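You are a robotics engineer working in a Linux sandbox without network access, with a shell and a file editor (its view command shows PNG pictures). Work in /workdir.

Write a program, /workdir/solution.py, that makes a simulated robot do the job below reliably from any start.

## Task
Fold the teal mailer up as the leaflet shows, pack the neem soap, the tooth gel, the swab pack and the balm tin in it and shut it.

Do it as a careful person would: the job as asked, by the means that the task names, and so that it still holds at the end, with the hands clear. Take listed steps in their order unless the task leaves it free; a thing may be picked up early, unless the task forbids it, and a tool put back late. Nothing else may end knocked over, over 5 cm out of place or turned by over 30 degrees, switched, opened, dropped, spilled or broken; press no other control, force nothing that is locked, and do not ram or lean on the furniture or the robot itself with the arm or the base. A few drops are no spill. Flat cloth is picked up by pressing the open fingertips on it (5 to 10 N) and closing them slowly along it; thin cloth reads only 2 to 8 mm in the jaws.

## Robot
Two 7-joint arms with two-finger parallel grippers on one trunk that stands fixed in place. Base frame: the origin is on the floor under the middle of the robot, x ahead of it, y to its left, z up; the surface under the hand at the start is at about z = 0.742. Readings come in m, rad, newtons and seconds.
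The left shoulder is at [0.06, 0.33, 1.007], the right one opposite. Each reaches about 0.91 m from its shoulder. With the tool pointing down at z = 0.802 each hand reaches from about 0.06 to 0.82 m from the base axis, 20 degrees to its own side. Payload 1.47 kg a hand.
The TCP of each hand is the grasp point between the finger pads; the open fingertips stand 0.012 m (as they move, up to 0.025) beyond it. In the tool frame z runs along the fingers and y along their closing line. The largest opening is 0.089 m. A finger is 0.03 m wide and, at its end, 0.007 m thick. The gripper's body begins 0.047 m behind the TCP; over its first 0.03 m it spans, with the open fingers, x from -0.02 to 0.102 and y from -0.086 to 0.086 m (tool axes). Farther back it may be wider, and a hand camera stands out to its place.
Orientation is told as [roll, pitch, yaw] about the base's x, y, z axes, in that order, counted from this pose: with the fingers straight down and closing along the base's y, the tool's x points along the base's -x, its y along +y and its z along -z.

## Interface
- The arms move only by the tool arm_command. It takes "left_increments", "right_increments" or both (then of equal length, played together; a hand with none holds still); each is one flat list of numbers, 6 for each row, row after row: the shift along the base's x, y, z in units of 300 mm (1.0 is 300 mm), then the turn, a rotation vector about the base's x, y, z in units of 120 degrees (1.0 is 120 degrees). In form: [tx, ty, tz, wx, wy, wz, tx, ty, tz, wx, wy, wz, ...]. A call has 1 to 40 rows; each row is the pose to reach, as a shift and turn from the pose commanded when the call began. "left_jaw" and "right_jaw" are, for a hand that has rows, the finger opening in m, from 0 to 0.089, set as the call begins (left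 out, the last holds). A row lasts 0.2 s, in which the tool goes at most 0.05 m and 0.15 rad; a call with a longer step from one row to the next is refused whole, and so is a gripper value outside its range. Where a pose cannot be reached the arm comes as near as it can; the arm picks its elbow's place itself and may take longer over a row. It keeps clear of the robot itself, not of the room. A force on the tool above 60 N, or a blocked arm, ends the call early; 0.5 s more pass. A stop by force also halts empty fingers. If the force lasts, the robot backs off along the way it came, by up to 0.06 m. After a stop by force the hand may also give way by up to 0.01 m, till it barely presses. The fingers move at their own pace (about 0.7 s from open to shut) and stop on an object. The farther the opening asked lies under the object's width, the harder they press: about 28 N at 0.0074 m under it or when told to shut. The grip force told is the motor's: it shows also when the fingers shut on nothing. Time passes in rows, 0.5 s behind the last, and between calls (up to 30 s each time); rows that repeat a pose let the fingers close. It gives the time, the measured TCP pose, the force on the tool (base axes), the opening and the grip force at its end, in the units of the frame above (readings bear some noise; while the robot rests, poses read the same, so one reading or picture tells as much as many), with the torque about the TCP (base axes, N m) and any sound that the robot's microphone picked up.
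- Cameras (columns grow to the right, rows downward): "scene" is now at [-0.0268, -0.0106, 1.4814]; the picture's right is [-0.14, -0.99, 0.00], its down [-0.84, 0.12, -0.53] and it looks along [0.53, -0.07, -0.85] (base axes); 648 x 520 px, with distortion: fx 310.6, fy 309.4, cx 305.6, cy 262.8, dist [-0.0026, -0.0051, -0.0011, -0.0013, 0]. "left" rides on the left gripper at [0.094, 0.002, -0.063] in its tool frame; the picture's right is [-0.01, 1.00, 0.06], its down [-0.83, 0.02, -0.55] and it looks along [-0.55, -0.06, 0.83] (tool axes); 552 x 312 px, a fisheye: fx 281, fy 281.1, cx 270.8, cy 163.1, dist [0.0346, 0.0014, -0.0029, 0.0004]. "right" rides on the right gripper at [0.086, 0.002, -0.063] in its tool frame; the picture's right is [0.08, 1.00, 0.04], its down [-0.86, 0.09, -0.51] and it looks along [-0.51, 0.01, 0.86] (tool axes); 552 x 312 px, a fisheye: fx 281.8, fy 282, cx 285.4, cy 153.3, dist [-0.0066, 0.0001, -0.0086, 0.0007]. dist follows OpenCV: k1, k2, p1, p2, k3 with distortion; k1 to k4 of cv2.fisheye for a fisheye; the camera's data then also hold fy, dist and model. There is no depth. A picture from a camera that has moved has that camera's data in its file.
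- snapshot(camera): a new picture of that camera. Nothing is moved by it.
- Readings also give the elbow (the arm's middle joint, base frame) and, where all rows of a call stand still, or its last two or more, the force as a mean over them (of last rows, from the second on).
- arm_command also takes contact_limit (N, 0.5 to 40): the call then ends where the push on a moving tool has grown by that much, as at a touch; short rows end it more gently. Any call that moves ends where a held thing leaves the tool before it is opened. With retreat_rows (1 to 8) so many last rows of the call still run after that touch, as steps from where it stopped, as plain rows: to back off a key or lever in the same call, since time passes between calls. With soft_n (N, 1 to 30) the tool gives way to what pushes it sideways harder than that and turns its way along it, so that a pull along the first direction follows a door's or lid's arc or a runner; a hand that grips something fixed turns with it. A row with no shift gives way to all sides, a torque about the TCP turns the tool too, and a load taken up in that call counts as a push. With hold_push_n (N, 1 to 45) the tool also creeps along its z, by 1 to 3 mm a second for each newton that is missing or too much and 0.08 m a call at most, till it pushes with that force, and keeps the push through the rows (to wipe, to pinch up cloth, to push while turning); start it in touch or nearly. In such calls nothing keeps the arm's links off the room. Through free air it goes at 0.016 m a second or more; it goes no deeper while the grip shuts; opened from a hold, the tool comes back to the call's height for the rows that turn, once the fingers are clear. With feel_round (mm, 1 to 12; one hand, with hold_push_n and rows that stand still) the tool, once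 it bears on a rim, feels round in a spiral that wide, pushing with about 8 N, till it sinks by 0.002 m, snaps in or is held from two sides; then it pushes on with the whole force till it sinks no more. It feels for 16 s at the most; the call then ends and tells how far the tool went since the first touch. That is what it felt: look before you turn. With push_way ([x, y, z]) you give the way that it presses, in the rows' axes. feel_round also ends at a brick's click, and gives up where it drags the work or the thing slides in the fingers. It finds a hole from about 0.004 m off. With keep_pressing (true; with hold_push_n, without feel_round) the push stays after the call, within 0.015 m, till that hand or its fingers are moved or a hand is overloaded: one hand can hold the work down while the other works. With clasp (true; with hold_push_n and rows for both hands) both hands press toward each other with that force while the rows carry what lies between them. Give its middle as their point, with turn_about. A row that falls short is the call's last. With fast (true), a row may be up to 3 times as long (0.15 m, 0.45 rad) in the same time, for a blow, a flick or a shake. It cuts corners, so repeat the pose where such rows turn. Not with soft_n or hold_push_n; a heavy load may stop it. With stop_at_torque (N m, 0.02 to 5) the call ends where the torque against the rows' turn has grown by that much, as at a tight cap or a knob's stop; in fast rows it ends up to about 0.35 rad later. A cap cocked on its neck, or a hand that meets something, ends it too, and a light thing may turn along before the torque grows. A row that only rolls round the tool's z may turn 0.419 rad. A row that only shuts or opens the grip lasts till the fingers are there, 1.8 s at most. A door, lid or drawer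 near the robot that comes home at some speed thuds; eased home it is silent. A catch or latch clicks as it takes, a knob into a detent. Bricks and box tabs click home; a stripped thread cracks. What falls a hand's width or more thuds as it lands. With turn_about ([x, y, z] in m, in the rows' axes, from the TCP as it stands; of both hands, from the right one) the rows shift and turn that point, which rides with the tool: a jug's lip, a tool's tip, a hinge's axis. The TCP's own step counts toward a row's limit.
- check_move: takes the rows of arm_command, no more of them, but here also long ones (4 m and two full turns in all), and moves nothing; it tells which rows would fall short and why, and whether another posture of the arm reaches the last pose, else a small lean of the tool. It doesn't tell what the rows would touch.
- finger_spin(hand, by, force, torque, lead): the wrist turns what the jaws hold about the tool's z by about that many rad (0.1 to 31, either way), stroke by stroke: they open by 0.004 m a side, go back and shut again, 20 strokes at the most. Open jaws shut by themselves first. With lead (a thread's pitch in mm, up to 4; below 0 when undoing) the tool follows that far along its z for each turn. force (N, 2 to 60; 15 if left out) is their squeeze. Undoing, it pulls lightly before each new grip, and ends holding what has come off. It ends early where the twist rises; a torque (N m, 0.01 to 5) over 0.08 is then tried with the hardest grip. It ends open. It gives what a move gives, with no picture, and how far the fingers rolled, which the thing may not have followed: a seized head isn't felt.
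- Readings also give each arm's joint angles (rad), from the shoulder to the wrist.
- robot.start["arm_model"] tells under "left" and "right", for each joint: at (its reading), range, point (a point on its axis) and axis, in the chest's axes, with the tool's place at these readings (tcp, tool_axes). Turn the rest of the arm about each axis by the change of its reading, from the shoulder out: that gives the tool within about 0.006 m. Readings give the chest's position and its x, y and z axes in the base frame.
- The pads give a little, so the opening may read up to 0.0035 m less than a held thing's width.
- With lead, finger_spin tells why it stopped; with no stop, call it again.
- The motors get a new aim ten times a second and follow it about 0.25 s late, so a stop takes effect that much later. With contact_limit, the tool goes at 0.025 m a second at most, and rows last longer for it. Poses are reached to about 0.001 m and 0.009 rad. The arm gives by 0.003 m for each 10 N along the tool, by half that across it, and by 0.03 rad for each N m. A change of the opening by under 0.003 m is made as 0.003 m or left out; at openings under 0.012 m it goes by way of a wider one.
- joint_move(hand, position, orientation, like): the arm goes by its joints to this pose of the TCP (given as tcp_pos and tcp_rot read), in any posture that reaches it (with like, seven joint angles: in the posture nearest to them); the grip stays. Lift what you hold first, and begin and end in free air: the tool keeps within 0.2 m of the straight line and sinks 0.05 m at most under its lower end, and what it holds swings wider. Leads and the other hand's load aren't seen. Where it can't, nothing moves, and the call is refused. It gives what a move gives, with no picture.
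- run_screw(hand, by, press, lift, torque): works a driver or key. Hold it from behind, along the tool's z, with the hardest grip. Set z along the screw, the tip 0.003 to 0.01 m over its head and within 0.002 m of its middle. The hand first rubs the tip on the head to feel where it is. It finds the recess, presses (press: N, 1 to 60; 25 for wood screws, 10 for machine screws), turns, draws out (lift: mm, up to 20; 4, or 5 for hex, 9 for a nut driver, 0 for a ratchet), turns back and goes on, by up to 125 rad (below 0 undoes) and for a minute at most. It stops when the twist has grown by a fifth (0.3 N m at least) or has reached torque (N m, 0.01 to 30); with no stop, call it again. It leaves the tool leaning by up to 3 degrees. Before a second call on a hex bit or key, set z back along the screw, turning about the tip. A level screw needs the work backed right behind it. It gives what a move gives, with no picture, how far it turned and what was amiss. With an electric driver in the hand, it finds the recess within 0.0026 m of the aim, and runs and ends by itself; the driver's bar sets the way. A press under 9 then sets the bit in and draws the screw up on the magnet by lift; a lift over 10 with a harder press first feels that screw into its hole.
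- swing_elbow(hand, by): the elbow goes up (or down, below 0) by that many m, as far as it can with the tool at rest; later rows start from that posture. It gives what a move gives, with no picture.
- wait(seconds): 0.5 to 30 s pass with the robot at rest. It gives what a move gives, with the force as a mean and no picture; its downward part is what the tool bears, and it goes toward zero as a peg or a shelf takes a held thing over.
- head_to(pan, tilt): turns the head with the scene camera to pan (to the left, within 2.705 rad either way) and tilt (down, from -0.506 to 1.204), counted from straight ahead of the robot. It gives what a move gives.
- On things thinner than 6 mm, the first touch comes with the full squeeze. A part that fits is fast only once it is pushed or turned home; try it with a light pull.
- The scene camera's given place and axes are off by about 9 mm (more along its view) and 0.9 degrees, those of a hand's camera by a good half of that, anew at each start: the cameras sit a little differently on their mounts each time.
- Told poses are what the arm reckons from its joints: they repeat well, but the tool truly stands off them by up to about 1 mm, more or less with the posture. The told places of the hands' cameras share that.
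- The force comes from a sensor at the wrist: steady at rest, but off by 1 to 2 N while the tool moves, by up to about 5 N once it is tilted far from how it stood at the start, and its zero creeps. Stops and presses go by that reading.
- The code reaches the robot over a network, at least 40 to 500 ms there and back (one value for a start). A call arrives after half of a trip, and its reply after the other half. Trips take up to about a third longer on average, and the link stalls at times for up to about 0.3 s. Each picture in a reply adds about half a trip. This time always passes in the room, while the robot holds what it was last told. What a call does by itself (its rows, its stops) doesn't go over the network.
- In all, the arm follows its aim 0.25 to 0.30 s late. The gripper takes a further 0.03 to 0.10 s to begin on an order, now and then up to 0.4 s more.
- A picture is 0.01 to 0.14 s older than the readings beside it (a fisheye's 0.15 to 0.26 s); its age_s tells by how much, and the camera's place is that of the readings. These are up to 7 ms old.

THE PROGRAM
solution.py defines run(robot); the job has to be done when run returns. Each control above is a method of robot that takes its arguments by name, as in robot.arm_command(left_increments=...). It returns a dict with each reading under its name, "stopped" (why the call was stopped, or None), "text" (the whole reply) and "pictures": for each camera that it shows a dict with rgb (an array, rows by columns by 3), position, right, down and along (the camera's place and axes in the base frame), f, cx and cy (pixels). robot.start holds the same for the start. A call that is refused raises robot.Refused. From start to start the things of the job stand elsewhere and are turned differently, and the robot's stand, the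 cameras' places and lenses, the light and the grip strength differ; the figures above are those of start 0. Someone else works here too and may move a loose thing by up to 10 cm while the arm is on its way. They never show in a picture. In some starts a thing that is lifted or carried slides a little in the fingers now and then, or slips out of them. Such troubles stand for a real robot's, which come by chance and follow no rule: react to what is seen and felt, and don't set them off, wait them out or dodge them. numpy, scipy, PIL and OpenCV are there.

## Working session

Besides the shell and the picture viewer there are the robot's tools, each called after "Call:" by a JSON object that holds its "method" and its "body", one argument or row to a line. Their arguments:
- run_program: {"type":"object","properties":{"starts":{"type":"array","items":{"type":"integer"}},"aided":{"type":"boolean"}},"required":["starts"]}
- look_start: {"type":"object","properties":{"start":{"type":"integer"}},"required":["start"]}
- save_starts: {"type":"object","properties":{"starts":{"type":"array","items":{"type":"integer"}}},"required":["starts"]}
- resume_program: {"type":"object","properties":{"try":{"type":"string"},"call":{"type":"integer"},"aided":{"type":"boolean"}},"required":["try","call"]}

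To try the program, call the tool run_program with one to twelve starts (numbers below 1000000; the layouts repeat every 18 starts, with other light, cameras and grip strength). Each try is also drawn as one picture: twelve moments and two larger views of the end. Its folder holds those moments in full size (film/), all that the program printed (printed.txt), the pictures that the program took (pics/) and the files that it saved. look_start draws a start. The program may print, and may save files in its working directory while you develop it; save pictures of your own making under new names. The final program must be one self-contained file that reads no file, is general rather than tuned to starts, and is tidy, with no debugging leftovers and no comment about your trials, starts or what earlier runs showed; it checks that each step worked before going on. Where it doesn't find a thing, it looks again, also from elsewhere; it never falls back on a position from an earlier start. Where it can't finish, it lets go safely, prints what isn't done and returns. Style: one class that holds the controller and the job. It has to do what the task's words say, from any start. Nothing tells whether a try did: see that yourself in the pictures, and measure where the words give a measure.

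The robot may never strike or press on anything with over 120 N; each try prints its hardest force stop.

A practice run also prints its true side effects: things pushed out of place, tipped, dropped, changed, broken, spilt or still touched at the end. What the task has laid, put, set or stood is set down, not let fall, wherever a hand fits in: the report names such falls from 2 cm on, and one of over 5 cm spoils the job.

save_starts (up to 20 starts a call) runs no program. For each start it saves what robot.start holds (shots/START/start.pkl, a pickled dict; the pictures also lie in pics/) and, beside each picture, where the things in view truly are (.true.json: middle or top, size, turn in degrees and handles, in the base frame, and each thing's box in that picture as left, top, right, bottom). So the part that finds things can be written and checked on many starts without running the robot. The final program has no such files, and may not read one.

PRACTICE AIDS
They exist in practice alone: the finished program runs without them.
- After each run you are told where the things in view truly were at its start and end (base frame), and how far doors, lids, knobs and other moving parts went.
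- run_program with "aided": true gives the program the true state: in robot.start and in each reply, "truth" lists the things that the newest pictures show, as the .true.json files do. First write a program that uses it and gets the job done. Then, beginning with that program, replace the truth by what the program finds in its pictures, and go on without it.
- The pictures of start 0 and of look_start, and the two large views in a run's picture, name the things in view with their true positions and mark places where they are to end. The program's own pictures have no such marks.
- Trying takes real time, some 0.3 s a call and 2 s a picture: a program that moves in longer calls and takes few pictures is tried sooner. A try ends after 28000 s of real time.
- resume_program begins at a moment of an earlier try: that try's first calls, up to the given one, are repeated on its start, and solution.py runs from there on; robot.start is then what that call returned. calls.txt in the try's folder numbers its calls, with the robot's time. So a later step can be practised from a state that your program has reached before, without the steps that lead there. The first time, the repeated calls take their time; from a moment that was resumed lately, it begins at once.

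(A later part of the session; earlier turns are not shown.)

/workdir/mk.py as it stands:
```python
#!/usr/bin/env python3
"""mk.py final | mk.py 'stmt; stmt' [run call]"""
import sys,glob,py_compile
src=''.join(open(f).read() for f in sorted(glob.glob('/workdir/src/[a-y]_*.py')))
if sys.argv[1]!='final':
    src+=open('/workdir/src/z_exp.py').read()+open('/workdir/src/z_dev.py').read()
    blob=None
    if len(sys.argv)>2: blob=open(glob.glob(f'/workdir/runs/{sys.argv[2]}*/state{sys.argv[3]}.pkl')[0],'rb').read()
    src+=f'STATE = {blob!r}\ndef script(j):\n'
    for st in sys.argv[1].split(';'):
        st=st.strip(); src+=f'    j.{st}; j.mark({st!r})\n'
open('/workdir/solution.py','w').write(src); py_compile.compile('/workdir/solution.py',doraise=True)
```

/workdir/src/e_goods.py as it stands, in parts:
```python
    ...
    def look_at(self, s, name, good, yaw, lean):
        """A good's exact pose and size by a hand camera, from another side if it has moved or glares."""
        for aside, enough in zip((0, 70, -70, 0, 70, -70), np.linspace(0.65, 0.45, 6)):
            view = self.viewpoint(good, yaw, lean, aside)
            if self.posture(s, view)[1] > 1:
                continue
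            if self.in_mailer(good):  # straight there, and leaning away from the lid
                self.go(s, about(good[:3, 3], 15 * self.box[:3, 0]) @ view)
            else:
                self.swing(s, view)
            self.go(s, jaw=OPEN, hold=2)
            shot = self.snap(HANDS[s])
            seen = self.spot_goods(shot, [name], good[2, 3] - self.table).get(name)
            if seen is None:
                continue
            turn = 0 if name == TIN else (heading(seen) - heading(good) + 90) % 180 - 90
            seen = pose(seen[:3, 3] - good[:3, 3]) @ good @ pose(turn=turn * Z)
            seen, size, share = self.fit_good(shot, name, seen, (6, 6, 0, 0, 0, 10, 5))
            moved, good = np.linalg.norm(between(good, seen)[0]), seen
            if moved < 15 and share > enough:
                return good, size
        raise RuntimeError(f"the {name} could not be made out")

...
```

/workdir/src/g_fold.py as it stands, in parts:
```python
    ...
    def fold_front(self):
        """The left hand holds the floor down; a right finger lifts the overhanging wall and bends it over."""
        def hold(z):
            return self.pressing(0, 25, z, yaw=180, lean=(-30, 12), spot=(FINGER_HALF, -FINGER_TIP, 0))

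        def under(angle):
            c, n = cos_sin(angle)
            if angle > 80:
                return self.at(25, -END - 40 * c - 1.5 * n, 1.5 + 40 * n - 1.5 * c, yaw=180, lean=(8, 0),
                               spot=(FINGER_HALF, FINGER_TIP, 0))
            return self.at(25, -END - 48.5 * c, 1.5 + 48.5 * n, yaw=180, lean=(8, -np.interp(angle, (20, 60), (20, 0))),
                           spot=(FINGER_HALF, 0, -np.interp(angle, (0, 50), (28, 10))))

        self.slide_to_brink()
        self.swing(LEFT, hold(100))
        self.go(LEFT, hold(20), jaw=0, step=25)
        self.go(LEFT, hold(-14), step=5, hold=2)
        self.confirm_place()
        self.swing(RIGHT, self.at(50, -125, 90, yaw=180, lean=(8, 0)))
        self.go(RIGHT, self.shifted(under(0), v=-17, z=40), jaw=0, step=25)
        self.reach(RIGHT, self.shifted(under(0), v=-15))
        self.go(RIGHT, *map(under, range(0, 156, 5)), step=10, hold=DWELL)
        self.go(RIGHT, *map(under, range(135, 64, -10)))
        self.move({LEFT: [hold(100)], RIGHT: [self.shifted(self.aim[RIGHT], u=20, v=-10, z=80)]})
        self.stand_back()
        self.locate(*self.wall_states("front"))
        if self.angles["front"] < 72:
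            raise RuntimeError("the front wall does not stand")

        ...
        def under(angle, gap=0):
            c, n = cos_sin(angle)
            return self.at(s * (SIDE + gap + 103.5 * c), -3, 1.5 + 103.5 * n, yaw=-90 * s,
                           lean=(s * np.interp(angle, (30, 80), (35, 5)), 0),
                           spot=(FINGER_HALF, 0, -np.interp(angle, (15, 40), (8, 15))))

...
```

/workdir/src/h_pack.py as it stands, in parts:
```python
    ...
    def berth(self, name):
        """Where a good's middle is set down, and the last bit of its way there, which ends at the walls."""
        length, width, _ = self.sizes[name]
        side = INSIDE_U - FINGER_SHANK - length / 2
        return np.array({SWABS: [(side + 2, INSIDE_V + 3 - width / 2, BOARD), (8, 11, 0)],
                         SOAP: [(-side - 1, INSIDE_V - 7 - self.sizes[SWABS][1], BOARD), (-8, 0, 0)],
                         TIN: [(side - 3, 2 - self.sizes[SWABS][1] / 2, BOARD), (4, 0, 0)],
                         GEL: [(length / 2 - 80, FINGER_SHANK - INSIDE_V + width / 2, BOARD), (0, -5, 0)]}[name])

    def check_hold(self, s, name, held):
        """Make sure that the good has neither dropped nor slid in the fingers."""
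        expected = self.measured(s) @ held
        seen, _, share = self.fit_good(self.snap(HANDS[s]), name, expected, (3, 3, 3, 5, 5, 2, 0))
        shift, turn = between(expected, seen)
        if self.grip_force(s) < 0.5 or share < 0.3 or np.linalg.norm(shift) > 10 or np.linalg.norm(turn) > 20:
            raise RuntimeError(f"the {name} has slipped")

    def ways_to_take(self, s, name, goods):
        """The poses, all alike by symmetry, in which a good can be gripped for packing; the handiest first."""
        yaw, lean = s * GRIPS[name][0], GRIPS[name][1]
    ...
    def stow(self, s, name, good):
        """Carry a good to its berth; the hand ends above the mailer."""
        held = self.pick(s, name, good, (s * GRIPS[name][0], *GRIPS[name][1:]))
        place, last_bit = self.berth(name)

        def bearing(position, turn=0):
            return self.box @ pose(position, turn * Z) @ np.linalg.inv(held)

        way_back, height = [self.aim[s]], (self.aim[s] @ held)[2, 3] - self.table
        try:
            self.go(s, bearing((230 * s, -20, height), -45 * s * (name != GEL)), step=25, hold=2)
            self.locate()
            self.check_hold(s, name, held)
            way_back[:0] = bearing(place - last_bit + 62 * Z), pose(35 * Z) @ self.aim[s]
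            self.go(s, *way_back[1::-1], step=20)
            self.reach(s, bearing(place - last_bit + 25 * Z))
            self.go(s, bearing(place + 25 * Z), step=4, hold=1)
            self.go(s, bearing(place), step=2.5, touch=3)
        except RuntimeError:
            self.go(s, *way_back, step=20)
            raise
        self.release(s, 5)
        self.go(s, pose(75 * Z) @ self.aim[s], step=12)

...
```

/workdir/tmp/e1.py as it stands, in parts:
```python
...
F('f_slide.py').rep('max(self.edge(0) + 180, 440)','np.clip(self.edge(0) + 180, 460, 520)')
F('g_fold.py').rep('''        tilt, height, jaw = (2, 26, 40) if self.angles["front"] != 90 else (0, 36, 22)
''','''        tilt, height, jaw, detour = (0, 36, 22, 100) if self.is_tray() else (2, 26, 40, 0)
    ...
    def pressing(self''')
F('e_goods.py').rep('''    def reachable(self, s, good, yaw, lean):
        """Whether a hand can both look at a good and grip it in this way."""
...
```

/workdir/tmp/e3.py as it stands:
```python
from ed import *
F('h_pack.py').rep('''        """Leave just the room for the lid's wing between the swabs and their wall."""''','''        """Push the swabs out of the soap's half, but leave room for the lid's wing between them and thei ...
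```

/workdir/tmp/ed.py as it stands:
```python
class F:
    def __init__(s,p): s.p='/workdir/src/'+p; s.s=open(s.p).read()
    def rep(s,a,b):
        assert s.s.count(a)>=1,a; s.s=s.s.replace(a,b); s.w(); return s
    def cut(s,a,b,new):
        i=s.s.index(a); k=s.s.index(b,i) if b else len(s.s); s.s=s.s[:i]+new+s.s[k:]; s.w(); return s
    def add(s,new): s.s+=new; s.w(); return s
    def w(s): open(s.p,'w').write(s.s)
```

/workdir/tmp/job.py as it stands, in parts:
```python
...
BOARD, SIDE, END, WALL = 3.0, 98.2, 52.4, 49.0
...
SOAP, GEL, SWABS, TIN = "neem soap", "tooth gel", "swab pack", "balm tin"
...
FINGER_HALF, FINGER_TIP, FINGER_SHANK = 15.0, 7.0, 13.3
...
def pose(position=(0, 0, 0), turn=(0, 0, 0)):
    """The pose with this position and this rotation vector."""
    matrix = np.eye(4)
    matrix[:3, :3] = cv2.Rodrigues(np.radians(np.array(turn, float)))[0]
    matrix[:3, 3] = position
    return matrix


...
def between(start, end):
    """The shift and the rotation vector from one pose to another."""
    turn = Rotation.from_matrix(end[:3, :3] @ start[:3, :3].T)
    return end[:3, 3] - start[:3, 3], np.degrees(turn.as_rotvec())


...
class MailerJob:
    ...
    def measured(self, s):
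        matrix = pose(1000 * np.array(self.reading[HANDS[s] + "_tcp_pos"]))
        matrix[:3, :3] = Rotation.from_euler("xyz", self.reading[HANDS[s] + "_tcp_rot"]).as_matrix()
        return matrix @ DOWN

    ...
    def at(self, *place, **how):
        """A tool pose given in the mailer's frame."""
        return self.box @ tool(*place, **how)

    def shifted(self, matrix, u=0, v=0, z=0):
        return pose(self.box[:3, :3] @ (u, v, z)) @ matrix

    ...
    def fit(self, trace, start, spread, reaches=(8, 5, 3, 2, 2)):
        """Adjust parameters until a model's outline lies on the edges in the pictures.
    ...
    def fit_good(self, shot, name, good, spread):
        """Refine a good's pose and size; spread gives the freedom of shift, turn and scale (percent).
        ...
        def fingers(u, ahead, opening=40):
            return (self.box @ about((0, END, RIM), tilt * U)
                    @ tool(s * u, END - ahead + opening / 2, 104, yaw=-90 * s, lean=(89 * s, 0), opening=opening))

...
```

```bash
cd /workdir && grep -n -E "LETGO|## fold_wing|## fold_flap" runs/069_start17/log.txt | cut -c1-150; n=$(grep "## fold_wing 1" runs/069_start17/log.txt | sed -E 's/.*call ([0-9]+).*/\1/'); ./lx 069_start17 $((n+8)) $((n+62)) 150
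```

```text
396:LETGO the jaws did not take the balm tin ['pack:1231', 'stow:1163', 'pick:738', 'squeeze:763']
418:LETGO stopped in row 10 (right hand): the held thing left the tool; the commanded pose is now the measured one ['pack:1231', 'stow:1178', 'go:212'
436:LETGO stopped in row 10 (right hand): the held thing left the tool; the commanded pose is now the measured one ['pack:1231', 'stow:1171', 'go:212'
528:## fold_flap call 543 t=1000
557:## fold_wing 1 call 573 t=1050
585:LETGO the left wing does not stay folded ['fold_wing:1297']
620:## fold_wing -1 call 637 t=1158
581 take_front R[30,-51,36]F[0,0,3]w3g25 
582 fold_wing joint L[-242,-0,120]F[0,-2,-1]w89 
583 fold_wing L[-122,96,103]F[0,-2,-1]w40 
584 fold_wing L[-90,45,104]F[-2,-1,-1]w40 R[33,-50,35]F[2,-1,5]w3g25 M[4,1,1]y-1t0 Lwg=73
585 fold_wing L[-45,53,104]F[0,-3,0]w40 Lwg=147
586 fold_wing L[-44,54,105]F[0,-3,1]w33 Lwg=150
587 fold_wing L[-44,49,103]F[0,-2,-1]w33 R[32,-50,36]F[0,1,4]w3g26 Lwg=142
588 fold_wing L[-43,50,104]F[1,-3,0]w28g2 LID=-3 Lwg=144
589 fold_wing L[-42,46,103]F[-1,-2,-2]w27g1 LID=-2
590 fold_wing L[-41,46,103]F[0,-2,-1]w25g8 Lwg=146
591 fold_wing L[-41,44,103]w24g6 R[32,-50,35]F[1,-2,6]w3g26 
592 fold_wing L[-40,44,103]w23g4 Lwg=149
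593 fold_wing L[-45,25,104]F[1,-2,-1]w62 Lwg=86
594 fold_wing L[-233,-0,120]F[0,-2,0]w62 
595 leave_front R[31,-51,35]w22 
596 leave_front R[228,0,118]w22 
597 inspect joint R[227,-0,119]w22 
598 inspect joint L[-233,0,120]F[0,-2,0]w62 
599 inspect L[-241,0,123]F[0,-2,0]w89 R[240,-0,124]w89 
  locate 602 [470.4  -0] 1.3 err [0.4 1] 1.3 [90, 85] 
LETGO the left wing does not stay folded ['fold_wing:1297']
603 release R[240,-5,124]w89 
604 let_go R[325,-7,194]w89 
605 release L[-241,5,124]F[0,-2,0]w89 
606 let_go L[-326,6,195]F[0,-2,-1]w89 
607 let_go joint R[396,-139,247]w89 
608 let_go joint L[-403,-121,247]w89 
the left wing does not stay folded; trying again
609 take_front joint R[236,-0,130]w89 
610 take_front R[229,-0,119]w22 
  locate 611 [470.4  -0] 0.5 90 err [0.4 1] 0.5 [90] 
612 take_front R[29,-52,69]w22 
613 take_front R[29,-52,35]w22 
614 take_front R[30,-52,35]w3g25 
  locate 615 [469.9   1] 0.7 67 err [-0.1  2] 0.7 [90] 
616 take_front R[31,-51,35]F[1,-1,5]w3g25 
617 fold_wing joint L[-242,0,119]F[0,-2,-1]w89 
618 fold_wing L[-122,96,104]F[0,-2,-1]w40 
619 fold_wing L[-88,45,103]F[0,-2,-1]w40 
620 fold_wing L[-46,53,104]F[0,-3,0]w40 M[4,2,1]y-1t0 Lwg=148
621 fold_wing L[-45,53,104]F[0,-3,1]w33g1 Lwg=150
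622 fold_wing L[-44,49,103]F[0,-2,-1]w33 Lwg=143
623 fold_wing L[-43,49,104]F[1,-4,0]w27 Lwg=145
624 fold_wing L[-41,46,104]F[-1,-2,-2]w27g1 Lwg=143
625 fold_wing L[-40,46,103]F[1,-3,-1]w22g4 LID=0 Lwg=151
626 fold_wing L[-40,44,104]F[-2,0,0]w21g2 
627 fold_wing L[-39,44,104]w21g2 M[3,0,1]y0t0 Lwg=153
628 fold_wing L[-46,25,104]F[0,-2,-1]w62 Lwg=91
629 fold_wing L[-234,-0,120]F[0,-2,0]w62 
630 leave_front R[31,-52,35]w22 
631 leave_front R[228,0,119]w22 
632 inspect joint R[228,0,119]w22 
633 inspect joint L[-233,-0,121]F[-1,-2,0]w62 
634 inspect L[-240,-0,124]F[-1,-2,-1]w88 R[241,-0,123]w89 
  locate 637 [470.1  -1] 1.1 err [0.1 0] 1.1 [90, 91] 
## fold_wing -1 call 637 t=1158
```

```bash
cd /workdir/tmp && python3 - <<'E'
from ed import F
F('g_fold.py').rep('''            return self.at(25, -END - 48.5 * c, 1.5 + 48.5 * n, yaw=180, lean=(8, -np.interp(angle, (20, 60), (20, 0))),
                           spot=(FINGER_HALF, 0, -np.interp(angle, (0, 50), (28, 10))))''',
'''            return self.at(25, -END - 46.5 * c, 1.5 + 48.5 * n, yaw=180, lean=(8, -np.interp(angle, (40, 75), (20, 0))),
                           spot=(FINGER_HALF, 0, -np.interp(angle, (20, 75), (28, 10))))''').rep(
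'self.shifted(under(0), v=-17, z=40)','self.shifted(under(0), v=-19, z=40)').rep('self.shifted(under(0), v=-15)','self.shifted(under(0), v=-17)')
F('e_goods.py').rep('''        for aside, enough in zip(''','''        fits = []
        for aside, enough in zip(''').rep('''            seen, size, share = self.fit_good(shot, name, seen, (6, 6, 0, 0, 0, 10, 5))
            moved, good = np.linalg.norm(between(good, seen)[0]), seen
            if moved < 15 and share > enough:
                return good, size
''','''            fit = self.fit_good(shot, name, seen, (6, 6, 0, 0, 0, 10, 5))
            moved = np.linalg.norm(between(good, fit[0])[0]) > 15
            fits = [fit] if moved else [*fits, fit]
            good, size, share = max(fits, key=lambda each: each[2])
            if share > enough and not moved:
                return good, size
''')
F('h_pack.py').rep('''                         GEL: [(length / 2 - 80, FINGER_SHANK''','''                         GEL: [(-4 - self.sizes[TIN][0] / 2, FINGER_SHANK''').rep(
'''        """Make sure that the good has neither dropped nor slid in the fingers."""''','''        """Make sure that the good has neither dropped nor slid far; returns its pose in the hand."""''').rep(
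'''            raise RuntimeError(f"the {name} has slipped")
''','''            raise RuntimeError(f"the {name} has slipped")
        slide = shift @ self.measured(s)[:3, 0]
        return pose((slide - np.clip(slide, -4, 4)) * U) @ held
''').rep('''            self.check_hold(s, name, held)''','''            held = self.check_hold(s, name, held)''')
E
cd .. && ./mk.py 'part(); pause(1)'
```

```text
(no output)
```

Call:
{"method": "run_program", "body": {
  "starts": [21,22,108,109,110,113,114,115,116,119,122,123],
  "aided": true
}}

```text
start 21: the program ran to its end; ended at 1218 s after 601 calls; force stops 0; side effects: none; picture: runs/070_start21/film.png
truly, at the start (base frame, m): teal mailer middle [0.452, 0.055, 0.734], turned -78.0 degrees; neem soap middle [0.404, -0.347, 0.742], turned 142.0 degrees; teal mailer inside top [0.456, 0.056, 0.736], turned -78.0 degrees; tooth gel middle [0.389, -0.229, 0.743], turned 40.0 degrees; swab pack middle [0.589, 0.31, 0.742], turned -95.0 degrees; balm tin middle [0.431, 0.344, 0.742], turned 116.0 degrees; teal mailer left back ear middle [0.501, 0.186, 0.734], turned to 0.0 degrees (shut 90.0, open 0.0); teal mailer left wall top middle [0.419, 0.202, 0.734], turned to 0.0 degrees (shut 90.0, open 0.0); teal mailer left inner wall middle [0.414, 0.229, 0.734], turned to 0.0 degrees (shut 90.0, open 0.0); teal mailer left outer wall middle [0.425, 0.175, 0.734], turned to 0.0 degrees (shut 90.0, open 0.0); teal mailer left lid wing middle [0.579, 0.19, 0.734], turned to 0.0 degrees (shut 90.0, open 0.0); teal mailer left front ear middle [0.353, 0.154, 0.734], turned to -0.0 degrees (shut 90.0, open 0.0); teal mailer back wall middle [0.527, 0.072, 0.734], turned to -0.0 degrees (shut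 90.0, open 0.0); teal mailer lid middle [0.601, 0.088, 0.734], turned to -0.0 degrees (shut 90.0, open 0.0); teal mailer front wall middle [0.377, 0.039, 0.734], turned to -0.0 degrees (shut 90.0, open 0.0); teal mailer right front ear middle [0.403, -0.076, 0.734], turned to -0.0 degrees (shut 90.0, open 0.0)
truly, at the end (base frame, m): teal mailer inside top [0.477, -0.001, 0.736], turned -88.0 degrees; teal mailer right wall top middle [0.475, -0.097, 0.783], turned to 92.4 degrees (shut 90.0, open 0.0); teal mailer left wall top middle [0.47, 0.094, 0.783], turned to 91.6 degrees (shut 90.0, open 0.0); teal mailer right front ear middle [0.445, -0.097, 0.758], turned to 89.4 degrees (shut 90.0, open 0.0); teal mailer right outer wall middle [0.476, -0.1, 0.759], turned to 89.4 degrees (shut 90.0, open 0.0); teal mailer left outer wall middle [0.47, 0.097, 0.759], turned to 89.4 degrees (shut 90.0, open 0.0); teal mailer right inner wall middle [0.475, -0.093, 0.759], turned to 86.8 degrees (shut 90.0, open 0.0); teal mailer left inner wall middle [0.47, 0.09, 0.759], turned to 87.6 degrees (shut 90.0, open 0.0); teal mailer right lid wing middle [0.475, -0.089, 0.764], turned to 88.7 degrees (shut 90.0, open 0.0)
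truly, parts that move: teal mailer left back ear turns from 90 (shut) to 0 (open) degrees: 0 at the start, -52.1 to 156.1 on the way, 89.4 at the end; teal mailer left wall top turns from 90 (shut) to 0 (open) degrees: 0 at the start, -0.2 to 98.2 on the way, 91.6 at the end; teal mailer left inner wall turns from 90 (shut) to 0 (open) degrees: 0 at the start, 0 to 107.9 on the way, 87.6 at the end; teal mailer left outer wall turns from 90 (shut) to 0 (open) degrees: 0 at the start, -0.1 to 90.6 on the way, 89.4 at the end; teal mailer left lid wing turns from 90 (shut) to 0 (open) degrees: 0 at the start, 0 to 153 on the way, 88.8 at the end; teal mailer left front ear turns from 90 (shut) to 0 (open) degrees: -0 at the start, -23.2 to 153.8 on the way, 89.4 at the end; teal mailer back wall turns from 90 (shut) to 0 (open) degrees: -0 at the start, -0 to 154.7 on the way, 91.1 at the end; teal mailer lid turns from 90 (shut) to 0 (open) degrees: -0 at the start, -3.7 to 91.5 on the way, 91.5 at the end

start 22: the program ran to its end; ended at 1339 s after 638 calls; force stops 0; side effects: none; picture: runs/070_start22/film.png
truly, at the start (base frame, m): teal mailer middle [0.47, 0.182, 0.736], turned -113.0 degrees; neem soap middle [0.35, 0.383, 0.744], turned 89.0 degrees; teal mailer inside top [0.474, 0.181, 0.738], turned -113.0 degrees; tooth gel middle [0.529, 0.421, 0.745], turned -54.0 degrees; swab pack middle [0.599, -0.207, 0.744], turned -73.0 degrees; balm tin middle [0.551, -0.117, 0.744], turned -9.0 degrees; teal mailer left inner wall middle [0.54, 0.346, 0.736], turned to 0.0 degrees (shut 90.0, open 0.0); teal mailer left front ear middle [0.446, 0.32, 0.736], turned to -0.0 degrees (shut 90.0, open 0.0); teal mailer left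 wall top middle [0.529, 0.321, 0.736], turned to 0.0 degrees (shut 90.0, open 0.0); teal mailer left outer wall middle [0.518, 0.296, 0.736], turned to 0.0 degrees (shut 90.0, open 0.0); teal mailer right inner wall middle [0.401, 0.018, 0.736], turned to 0.0 degrees (shut 90.0, open 0.0); teal mailer left back ear middle [0.586, 0.261, 0.736], turned to 0.0 degrees (shut 90.0, open 0.0); teal mailer right back ear middle [0.494, 0.045, 0.736], turned to 0.0 degrees (shut 90.0, open 0.0); teal mailer right wall top middle [0.411, 0.043, 0.736], turned to 0.0 degrees (shut 90.0, open 0.0); teal mailer right outer wall middle [0.422, 0.069, 0.736], turned to 0.0 degrees (shut 90.0, open 0.0); teal mailer right lid wing middle [0.571, 0.026, 0.736], turned to 0.0 degrees (shut 90.0, open 0.0)
truly, at the end (base frame, m): teal mailer inside top [0.475, 0.001, 0.738], turned -87.0 degrees; teal mailer left wall top middle [0.466, 0.096, 0.785], turned to 92.3 degrees (shut 90.0, open 0.0); teal mailer right wall top middle [0.476, -0.095, 0.785], turned to 92.5 degrees (shut 90.0, open 0.0); teal mailer left outer wall middle [0.466, 0.099, 0.761], turned to 89.4 degrees (shut 90.0, open 0.0); teal mailer right outer wall middle [0.476, -0.098, 0.761], turned to 89.4 degrees (shut 90.0, open 0.0); teal mailer left inner wall middle [0.466, 0.092, 0.761], turned to 86.8 degrees (shut 90.0, open 0.0); teal mailer right inner wall middle [0.476, -0.091, 0.761], turned to 86.6 degrees (shut 90.0, open 0.0); teal mailer right lid wing middle [0.476, -0.086, 0.766], turned to 90.5 degrees (shut 90.0, open 0.0)
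truly, parts that move: teal mailer left inner wall turns from 90 (shut) to 0 (open) degrees: 0 at the start, 0 to 108.5 on the way, 86.8 at the end; teal mailer left front ear turns from 90 (shut) to 0 (open) degrees: -0 at the start, -25.9 to 155.6 on the way, 89.4 at the end; teal mailer left wall top turns from 90 (shut) to 0 (open) degrees: 0 at the start, -0.2 to 98.2 on the way, 92.3 at the end; teal mailer left outer wall turns from 90 (shut) to 0 (open) degrees: 0 at the start, 0 to 90.6 on the way, 89.4 at the end; teal mailer right inner wall turns from 90 (shut) to 0 (open) degrees: 0 at the start, 0 to 106 on the way, 86.6 at the end; teal mailer left back ear turns from 90 (shut) to 0 (open) degrees: 0 at the start, -24 to 154.7 on the way, 89.4 at the end; teal mailer right back ear turns from 90 (shut) to 0 (open) degrees: 0 at the start, -24 to 154.6 on the way, 89.4 at the end; teal mailer right wall top turns from 90 (shut) to 0 (open) degrees: 0 at the start, 0 to 98.4 on the way, 92.5 at the end

start 108: the program ran to its end; ended at 925 s after 437 calls; force stops 0; side effects: none; picture: runs/070_start108/film.png
truly, at the start (base frame, m): teal mailer middle [0.463, 0.013, 0.744], turned -100.0 degrees; neem soap middle [0.455, -0.401, 0.753], turned 117.0 degrees; teal mailer inside top [0.467, 0.012, 0.745], turned -100.0 degrees; tooth gel middle [0.404, 0.303, 0.753], turned -53.0 degrees; swab pack middle [0.54, -0.229, 0.751], turned -70.0 degrees; balm tin middle [0.566, 0.267, 0.752], turned 33.0 degrees; teal mailer left front ear middle [0.408, 0.141, 0.744], turned to -0.0 degrees (shut 90.0, open 0.0); teal mailer left wall top middle [0.488, 0.161, 0.744], turned to 0.0 degrees (shut 90.0, open 0.0); teal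 mailer left outer wall middle [0.483, 0.134, 0.744], turned to 0.0 degrees (shut 90.0, open 0.0); teal mailer left inner wall middle [0.493, 0.188, 0.744], turned to 0.0 degrees (shut 90.0, open 0.0); teal mailer right lid wing middle [0.597, -0.116, 0.744], turned to 0.0 degrees (shut 90.0, open 0.0); teal mailer right back ear middle [0.518, -0.116, 0.744], turned to 0.0 degrees (shut 90.0, open 0.0); teal mailer right inner wall middle [0.434, -0.163, 0.744], turned to 0.0 degrees (shut 90.0, open 0.0); teal mailer left back ear middle [0.557, 0.116, 0.744], turned to 0.0 degrees (shut 90.0, open 0.0); teal mailer right wall top middle [0.438, -0.136, 0.744], turned to 0.0 degrees (shut 90.0, open 0.0); teal mailer front wall middle [0.387, 0.025, 0.744], turned to 0.0 degrees (shut 90.0, open 0.0)
truly, at the end (base frame, m): teal mailer middle [0.472, 0.002, 0.744], turned -90.0 degrees; neem soap middle [0.455, -0.401, 0.753], turned 117.0 degrees; teal mailer inside top [0.476, 0.002, 0.745], turned -90.0 degrees; tooth gel middle [0.425, 0.332, 0.753], turned -52.0 degrees; swab pack middle [0.571, -0.405, 0.751], turned -70.0 degrees; balm tin middle [0.563, 0.317, 0.752], turned 33.0 degrees; teal mailer right inner wall middle [0.472, -0.176, 0.745], turned to 0.3 degrees (shut 90.0, open 0.0); teal mailer left wall top middle [0.472, 0.137, 0.779], turned to 55.3 degrees (shut 90.0, open 0.0); teal mailer left inner wall middle [0.472, 0.115, 0.791], turned to 62.1 degrees (shut 90.0, open 0.0); teal mailer left lid wing middle [0.525, 0.106, 0.845], turned to 0.3 degrees (shut 90.0, open 0.0); teal mailer right wall top middle [0.472, -0.149, 0.744], turned to 1.0 degrees (shut 90.0, open 0.0); teal mailer right lid wing middle [0.525, -0.103, 0.845],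 turned to 0.4 degrees (shut 90.0, open 0.0); teal mailer left front ear middle [0.439, 0.1, 0.769], turned to 80.6 degrees (shut 90.0, open 0.0); teal mailer left outer wall middle [0.472, 0.119, 0.76], turned to 40.3 degrees (shut 90.0, open 0.0); teal mailer right front ear middle [0.439, -0.093, 0.769], turned to 89.5 degrees (shut 90.0, open 0.0); teal mailer right outer wall middle [0.472, -0.121, 0.744], turned to 0.3 degrees (shut 90.0, open 0.0)
truly, parts that move: teal mailer left front ear turns from 90 (shut) to 0 (open) degrees: -0 at the start, -20.6 to 155.7 on the way, 80.6 at the end; teal mailer left wall top turns from 90 (shut) to 0 (open) degrees: 0 at the start, -0.2 to 98.2 on the way, 55.3 at the end; teal mailer left outer wall turns from 90 (shut) to 0 (open) degrees: 0 at the start, 0 to 90.6 on the way, 40.3 at the end; teal mailer left inner wall turns from 90 (shut) to 0 (open) degrees: 0 at the start, 0 to 110.6 on the way, 62.1 at the end; teal mailer right lid wing turns from 90 (shut) to 0 (open) degrees: 0 at the start, 0 to 2 on the way, 0.4 at the end; teal mailer right back ear turns from 90 (shut) to 0 (open) degrees: 0 at the start, -57.1 to 156.5 on the way, 90.7 at the end; teal mailer right inner wall turns from 90 (shut) to 0 (open) degrees: 0 at the start, 0 to 0.3 on the way, 0.3 at the end; teal mailer left back ear turns from 90 (shut) to 0 (open) degrees: 0 at the start, -57.1 to 157.4 on the way, 91.9 at the end

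start 109: the program ran to its end; ended at 1182 s after 571 calls; force stops 0; side effects: none; picture: runs/070_start109/film.png
truly, at the start (base frame, m): teal mailer middle [0.515, -0.083, 0.744], turned -96.0 degrees; neem soap middle [0.551, 0.312, 0.753], turned 13.0 degrees; teal mailer inside top [0.519, -0.083, 0.746], turned -96.0 degrees; tooth gel middle [0.624, -0.301, 0.754], turned -57.0 degrees; swab pack middle [0.529, -0.41, 0.752], turned -88.0 degrees; balm tin middle [0.682, 0.104, 0.752], turned -160.0 degrees; teal mailer right inner wall middle [0.495, -0.26, 0.744], turned to 0.0 degrees (shut 90.0, open 0.0); teal mailer right wall top middle [0.498, -0.233, 0.744], turned to 0.0 degrees (shut 90.0, open 0.0); teal mailer right outer wall middle [0.501, -0.205, 0.744], turned to 0.0 degrees (shut 90.0, open 0.0); teal mailer right back ear middle [0.577, -0.208, 0.744], turned to 0.0 degrees (shut 90.0, open 0.0); teal mailer right front ear middle [0.427, -0.191, 0.744], turned to -0.0 degrees (shut 90.0, open 0.0); teal mailer left inner wall middle [0.534, 0.094, 0.744], turned to 0.0 degrees (shut 90.0, open 0.0); teal mailer left wall top middle [0.531, 0.067, 0.744], turned to 0.0 degrees (shut 90.0, open 0.0); teal mailer left outer wall middle [0.528, 0.039, 0.744], turned to 0.0 degrees (shut 90.0, open 0.0); teal mailer left front ear middle [0.452, 0.042, 0.744], turned to -0.0 degrees (shut 90.0, open 0.0); teal mailer right lid wing middle [0.656, -0.203, 0.744], turned to 0.0 degrees (shut 90.0, open 0.0)
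truly, at the end (base frame, m): teal mailer inside top [0.477, -0.003, 0.746], turned -89.0 degrees; teal mailer right wall top middle [0.476, -0.098, 0.793], turned to 91.2 degrees (shut 90.0, open 0.0); teal mailer left wall top middle [0.471, 0.092, 0.793], turned to 91.4 degrees (shut 90.0, open 0.0); teal mailer right outer wall middle [0.476, -0.101, 0.769], turned to 89.4 degrees (shut 90.0, open 0.0); teal mailer left outer wall middle [0.471, 0.096, 0.769], turned to 89.4 degrees (shut 90.0, open 0.0); teal mailer right inner wall middle [0.476, -0.094, 0.769], turned to 88.0 degrees (shut 90.0, open 0.0); teal mailer right lid wing middle [0.476, -0.089, 0.774], turned to 90.8 degrees (shut 90.0, open 0.0); teal mailer left inner wall middle [0.471, 0.089, 0.769], turned to 87.8 degrees (shut 90.0, open 0.0)
truly, parts that move: teal mailer right inner wall turns from 90 (shut) to 0 (open) degrees: 0 at the start, 0 to 109.7 on the way, 88 at the end; teal mailer right wall top turns from 90 (shut) to 0 (open) degrees: 0 at the start, 0 to 98.3 on the way, 91.2 at the end; teal mailer right outer wall turns from 90 (shut) to 0 (open) degrees: 0 at the start, 0 to 90.6 on the way, 89.4 at the end; teal mailer right back ear turns from 90 (shut) to 0 (open) degrees: 0 at the start, -49.3 to 156.9 on the way, 89.4 at the end; teal mailer right front ear turns from 90 (shut) to 0 (open) degrees: -0 at the start, -20.9 to 154.4 on the way, 89.4 at the end; teal mailer left inner wall turns from 90 (shut) to 0 (open) degrees: 0 at the start, 0 to 109.7 on the way, 87.8 at the end; teal mailer left wall top turns from 90 (shut) to 0 (open) degrees: 0 at the start, -0.2 to 98.5 on the way, 91.4 at the end; teal mailer left outer wall turns from 90 (shut) to 0 (open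) degrees: 0 at the start, 0 to 90.6 on the way, 89.4 at the end

start 110: the program ran to its end; ended at 1256 s after 613 calls; force stops 0; side effects: none; picture: runs/070_start110/film.png
truly, at the start (base frame, m): teal mailer middle [0.529, 0.01, 0.75], turned -106.0 degrees; neem soap middle [0.625, 0.394, 0.759], turned 14.0 degrees; teal mailer inside top [0.532, 0.008, 0.752], turned -106.0 degrees; tooth gel middle [0.676, -0.256, 0.759], turned 121.0 degrees; swab pack middle [0.662, 0.295, 0.758], turned 154.0 degrees; balm tin middle [0.746, -0.18, 0.758], turned -5.0 degrees; teal mailer left front ear middle [0.489, 0.144, 0.75], turned to -0.0 degrees (shut 90.0, open 0.0); teal mailer left inner wall middle [0.579, 0.18, 0.75], turned to 0.0 degrees (shut 90.0, open 0.0); teal mailer left wall top middle [0.571, 0.154, 0.75], turned to 0.0 degrees (shut 90.0, open 0.0); teal mailer left outer wall middle [0.563, 0.128, 0.75], turned to -0.0 degrees (shut 90.0, open 0.0); teal mailer front wall middle [0.455, 0.031, 0.75], turned to -0.0 degrees (shut 90.0, open 0.0); teal mailer left back ear middle [0.634, 0.101, 0.75], turned to 0.0 degrees (shut 90.0, open 0.0); teal mailer back wall middle [0.603, -0.012, 0.75], turned to -0.0 degrees (shut 90.0, open 0.0); teal mailer left lid wing middle [0.705, 0.067, 0.75], turned to 0.0 degrees (shut 90.0, open 0.0); teal mailer right front ear middle [0.423, -0.082, 0.75], turned to -0.0 degrees (shut 90.0, open 0.0); teal mailer lid middle [0.675, -0.033, 0.75], turned to -0.0 degrees (shut 90.0, open 0.0)
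truly, at the end (base frame, m): teal mailer right wall top middle [0.473, -0.098, 0.799], turned to 92.5 degrees (shut 90.0, open 0.0); teal mailer left wall top middle [0.471, 0.092, 0.799], turned to 92.3 degrees (shut 90.0, open 0.0); teal mailer right front ear middle [0.443, -0.098, 0.774], turned to 89.4 degrees (shut 90.0, open 0.0); teal mailer right outer wall middle [0.473, -0.101, 0.775], turned to 89.4 degrees (shut 90.0, open 0.0); teal mailer left outer wall middle [0.471, 0.096, 0.775], turned to 89.4 degrees (shut 90.0, open 0.0); teal mailer right inner wall middle [0.473, -0.094, 0.775], turned to 86.6 degrees (shut 90.0, open 0.0); teal mailer right lid wing middle [0.473, -0.09, 0.78], turned to 88.9 degrees (shut 90.0, open 0.0); teal mailer left inner wall middle [0.471, 0.088, 0.775], turned to 86.9 degrees (shut 90.0, open 0.0)
truly, parts that move: teal mailer left front ear turns from 90 (shut) to 0 (open) degrees: -0 at the start, -27.9 to 154.2 on the way, 89.4 at the end; teal mailer left inner wall turns from 90 (shut) to 0 (open) degrees: 0 at the start, 0 to 108.6 on the way, 86.9 at the end; teal mailer left wall top turns from 90 (shut) to 0 (open) degrees: 0 at the start, -0.2 to 98.7 on the way, 92.3 at the end; teal mailer left outer wall turns from 90 (shut) to 0 (open) degrees: -0 at the start, -0 to 90.6 on the way, 89.4 at the end; teal mailer front wall turns from 90 (shut) to 0 (open) degrees: -0 at the start, -0 to 146.7 on the way, 89.3 at the end; teal mailer left back ear turns from 90 (shut) to 0 (open) degrees: 0 at the start, -58.9 to 155.7 on the way, 89.4 at the end; teal mailer back wall turns from 90 (shut) to 0 (open) degrees: -0 at the start, -0 to 156.2 on the way, 91.1 at the end; teal mailer left lid wing turns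 from 90 (shut) to 0 (open) degrees: 0 at the start, 0 to 153 on the way, 91 at the end

start 113: the program ran to its end; ended at 1338 s after 622 calls; force stops 0; side effects: none; picture: runs/070_start113/film.png
truly, at the start (base frame, m): teal mailer middle [0.532, 0.162, 0.747], turned 99.0 degrees; neem soap middle [0.429, 0.418, 0.755], turned -14.0 degrees; teal mailer inside top [0.528, 0.161, 0.748], turned 99.0 degrees; tooth gel middle [0.574, -0.222, 0.754], turned 90.0 degrees; swab pack middle [0.556, 0.424, 0.755], turned 175.0 degrees; balm tin middle [0.459, -0.089, 0.754], turned 12.0 degrees; teal mailer right inner wall middle [0.503, 0.338, 0.747], turned to 0.0 degrees (shut 90.0, open 0.0); teal mailer right wall top middle [0.508, 0.311, 0.747], turned to 0.0 degrees (shut 90.0, open 0.0); teal mailer right outer wall middle [0.512, 0.283, 0.747], turned to -0.0 degrees (shut 90.0, open 0.0); teal mailer right back ear middle [0.438, 0.266, 0.747], turned to 0.0 degrees (shut 90.0, open 0.0); teal mailer right front ear middle [0.588, 0.29, 0.747], turned to -0.0 degrees (shut 90.0, open 0.0); teal mailer left lid wing middle [0.397, 0.034, 0.747], turned to 0.0 degrees (shut 90.0, open 0.0); teal mailer right lid wing middle [0.364, 0.24, 0.747], turned to 0.0 degrees (shut 90.0, open 0.0); teal mailer left back ear middle [0.476, 0.034, 0.747], turned to 0.0 degrees (shut 90.0, open 0.0); teal mailer back wall middle [0.456, 0.15, 0.747], turned to -0.0 degrees (shut 90.0, open 0.0); teal mailer left inner wall middle [0.561, -0.014, 0.747], turned to 0.0 degrees (shut 90.0, open 0.0)
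truly, at the end (base frame, m): teal mailer inside top [0.475, -0.002, 0.748], turned -88.0 degrees; teal mailer right wall top middle [0.475, -0.097, 0.796], turned to 91.9 degrees (shut 90.0, open 0.0); teal mailer left wall top middle [0.467, 0.093, 0.796], turned to 92.3 degrees (shut 90.0, open 0.0); teal mailer right front ear middle [0.445, -0.099, 0.77], turned to 89.4 degrees (shut 90.0, open 0.0); teal mailer right outer wall middle [0.475, -0.101, 0.771], turned to 89.4 degrees (shut 90.0, open 0.0); teal mailer left outer wall middle [0.467, 0.096, 0.771], turned to 89.4 degrees (shut 90.0, open 0.0); teal mailer right inner wall middle [0.475, -0.094, 0.771], turned to 87.3 degrees (shut 90.0, open 0.0); teal mailer left inner wall middle [0.467, 0.089, 0.771], turned to 86.8 degrees (shut 90.0, open 0.0); teal mailer right lid wing middle [0.475, -0.088, 0.776], turned to 93.0 degrees (shut 90.0, open 0.0)
truly, parts that move: teal mailer right inner wall turns from 90 (shut) to 0 (open) degrees: 0 at the start, 0 to 108.2 on the way, 87.3 at the end; teal mailer right wall top turns from 90 (shut) to 0 (open) degrees: 0 at the start, 0 to 98.4 on the way, 91.9 at the end; teal mailer right outer wall turns from 90 (shut) to 0 (open) degrees: -0 at the start, -0 to 90.6 on the way, 89.4 at the end; teal mailer right back ear turns from 90 (shut) to 0 (open) degrees: 0 at the start, -38.3 to 158.2 on the way, 89.4 at the end; teal mailer right front ear turns from 90 (shut) to 0 (open) degrees: -0 at the start, -23.5 to 154.5 on the way, 89.4 at the end; teal mailer left lid wing turns from 90 (shut) to 0 (open) degrees: 0 at the start, 0 to 158.9 on the way, 94.6 at the end; teal mailer right lid wing turns from 90 (shut) to 0 (open) degrees: 0 at the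 start, 0 to 156 on the way, 93 at the end; teal mailer left back ear turns from 90 (shut) to 0 (open) degrees: 0 at the start, -38.3 to 155.5 on the way, 89.4 at the end

start 114: the program ran to its end; ended at 1177 s after 639 calls; force stops 0; side effects: none; picture: runs/070_start114/film.png
truly, at the start (base frame, m): teal mailer middle [0.462, 0.136, 0.746], turned 169.0 degrees; neem soap middle [0.602, 0.314, 0.754], turned -34.0 degrees; teal mailer inside top [0.461, 0.132, 0.747], turned 169.0 degrees; tooth gel middle [0.405, 0.323, 0.755], turned 139.0 degrees; swab pack middle [0.516, -0.207, 0.754], turned 153.0 degrees; balm tin middle [0.351, -0.258, 0.753], turned -73.0 degrees; teal mailer left lid wing middle [0.536, -0.035, 0.746], turned to 0.0 degrees (shut 90.0, open 0.0); teal mailer front wall middle [0.476, 0.211, 0.746], turned to 0.0 degrees (shut 90.0, open 0.0); teal mailer tuck flap middle [0.421, -0.085, 0.746], turned to -0.0 degrees (shut 90.0, open 0.0); teal mailer lid middle [0.434, -0.014, 0.746], turned to -0.0 degrees (shut 90.0, open 0.0); teal mailer right front ear middle [0.36, 0.231, 0.746], turned to -0.0 degrees (shut 90.0, open 0.0); teal mailer left back ear middle [0.564, 0.04, 0.746], turned to 0.0 degrees (shut 90.0, open 0.0); teal mailer back wall middle [0.448, 0.06, 0.746], turned to -0.0 degrees (shut 90.0, open 0.0); teal mailer left front ear middle [0.591, 0.188, 0.746], turned to -0.0 degrees (shut 90.0, open 0.0); teal mailer right outer wall middle [0.341, 0.158, 0.746], turned to -0.0 degrees (shut 90.0, open 0.0); teal mailer right wall top middle [0.313, 0.163, 0.746], turned to -0.0 degrees (shut 90.0, open 0.0)
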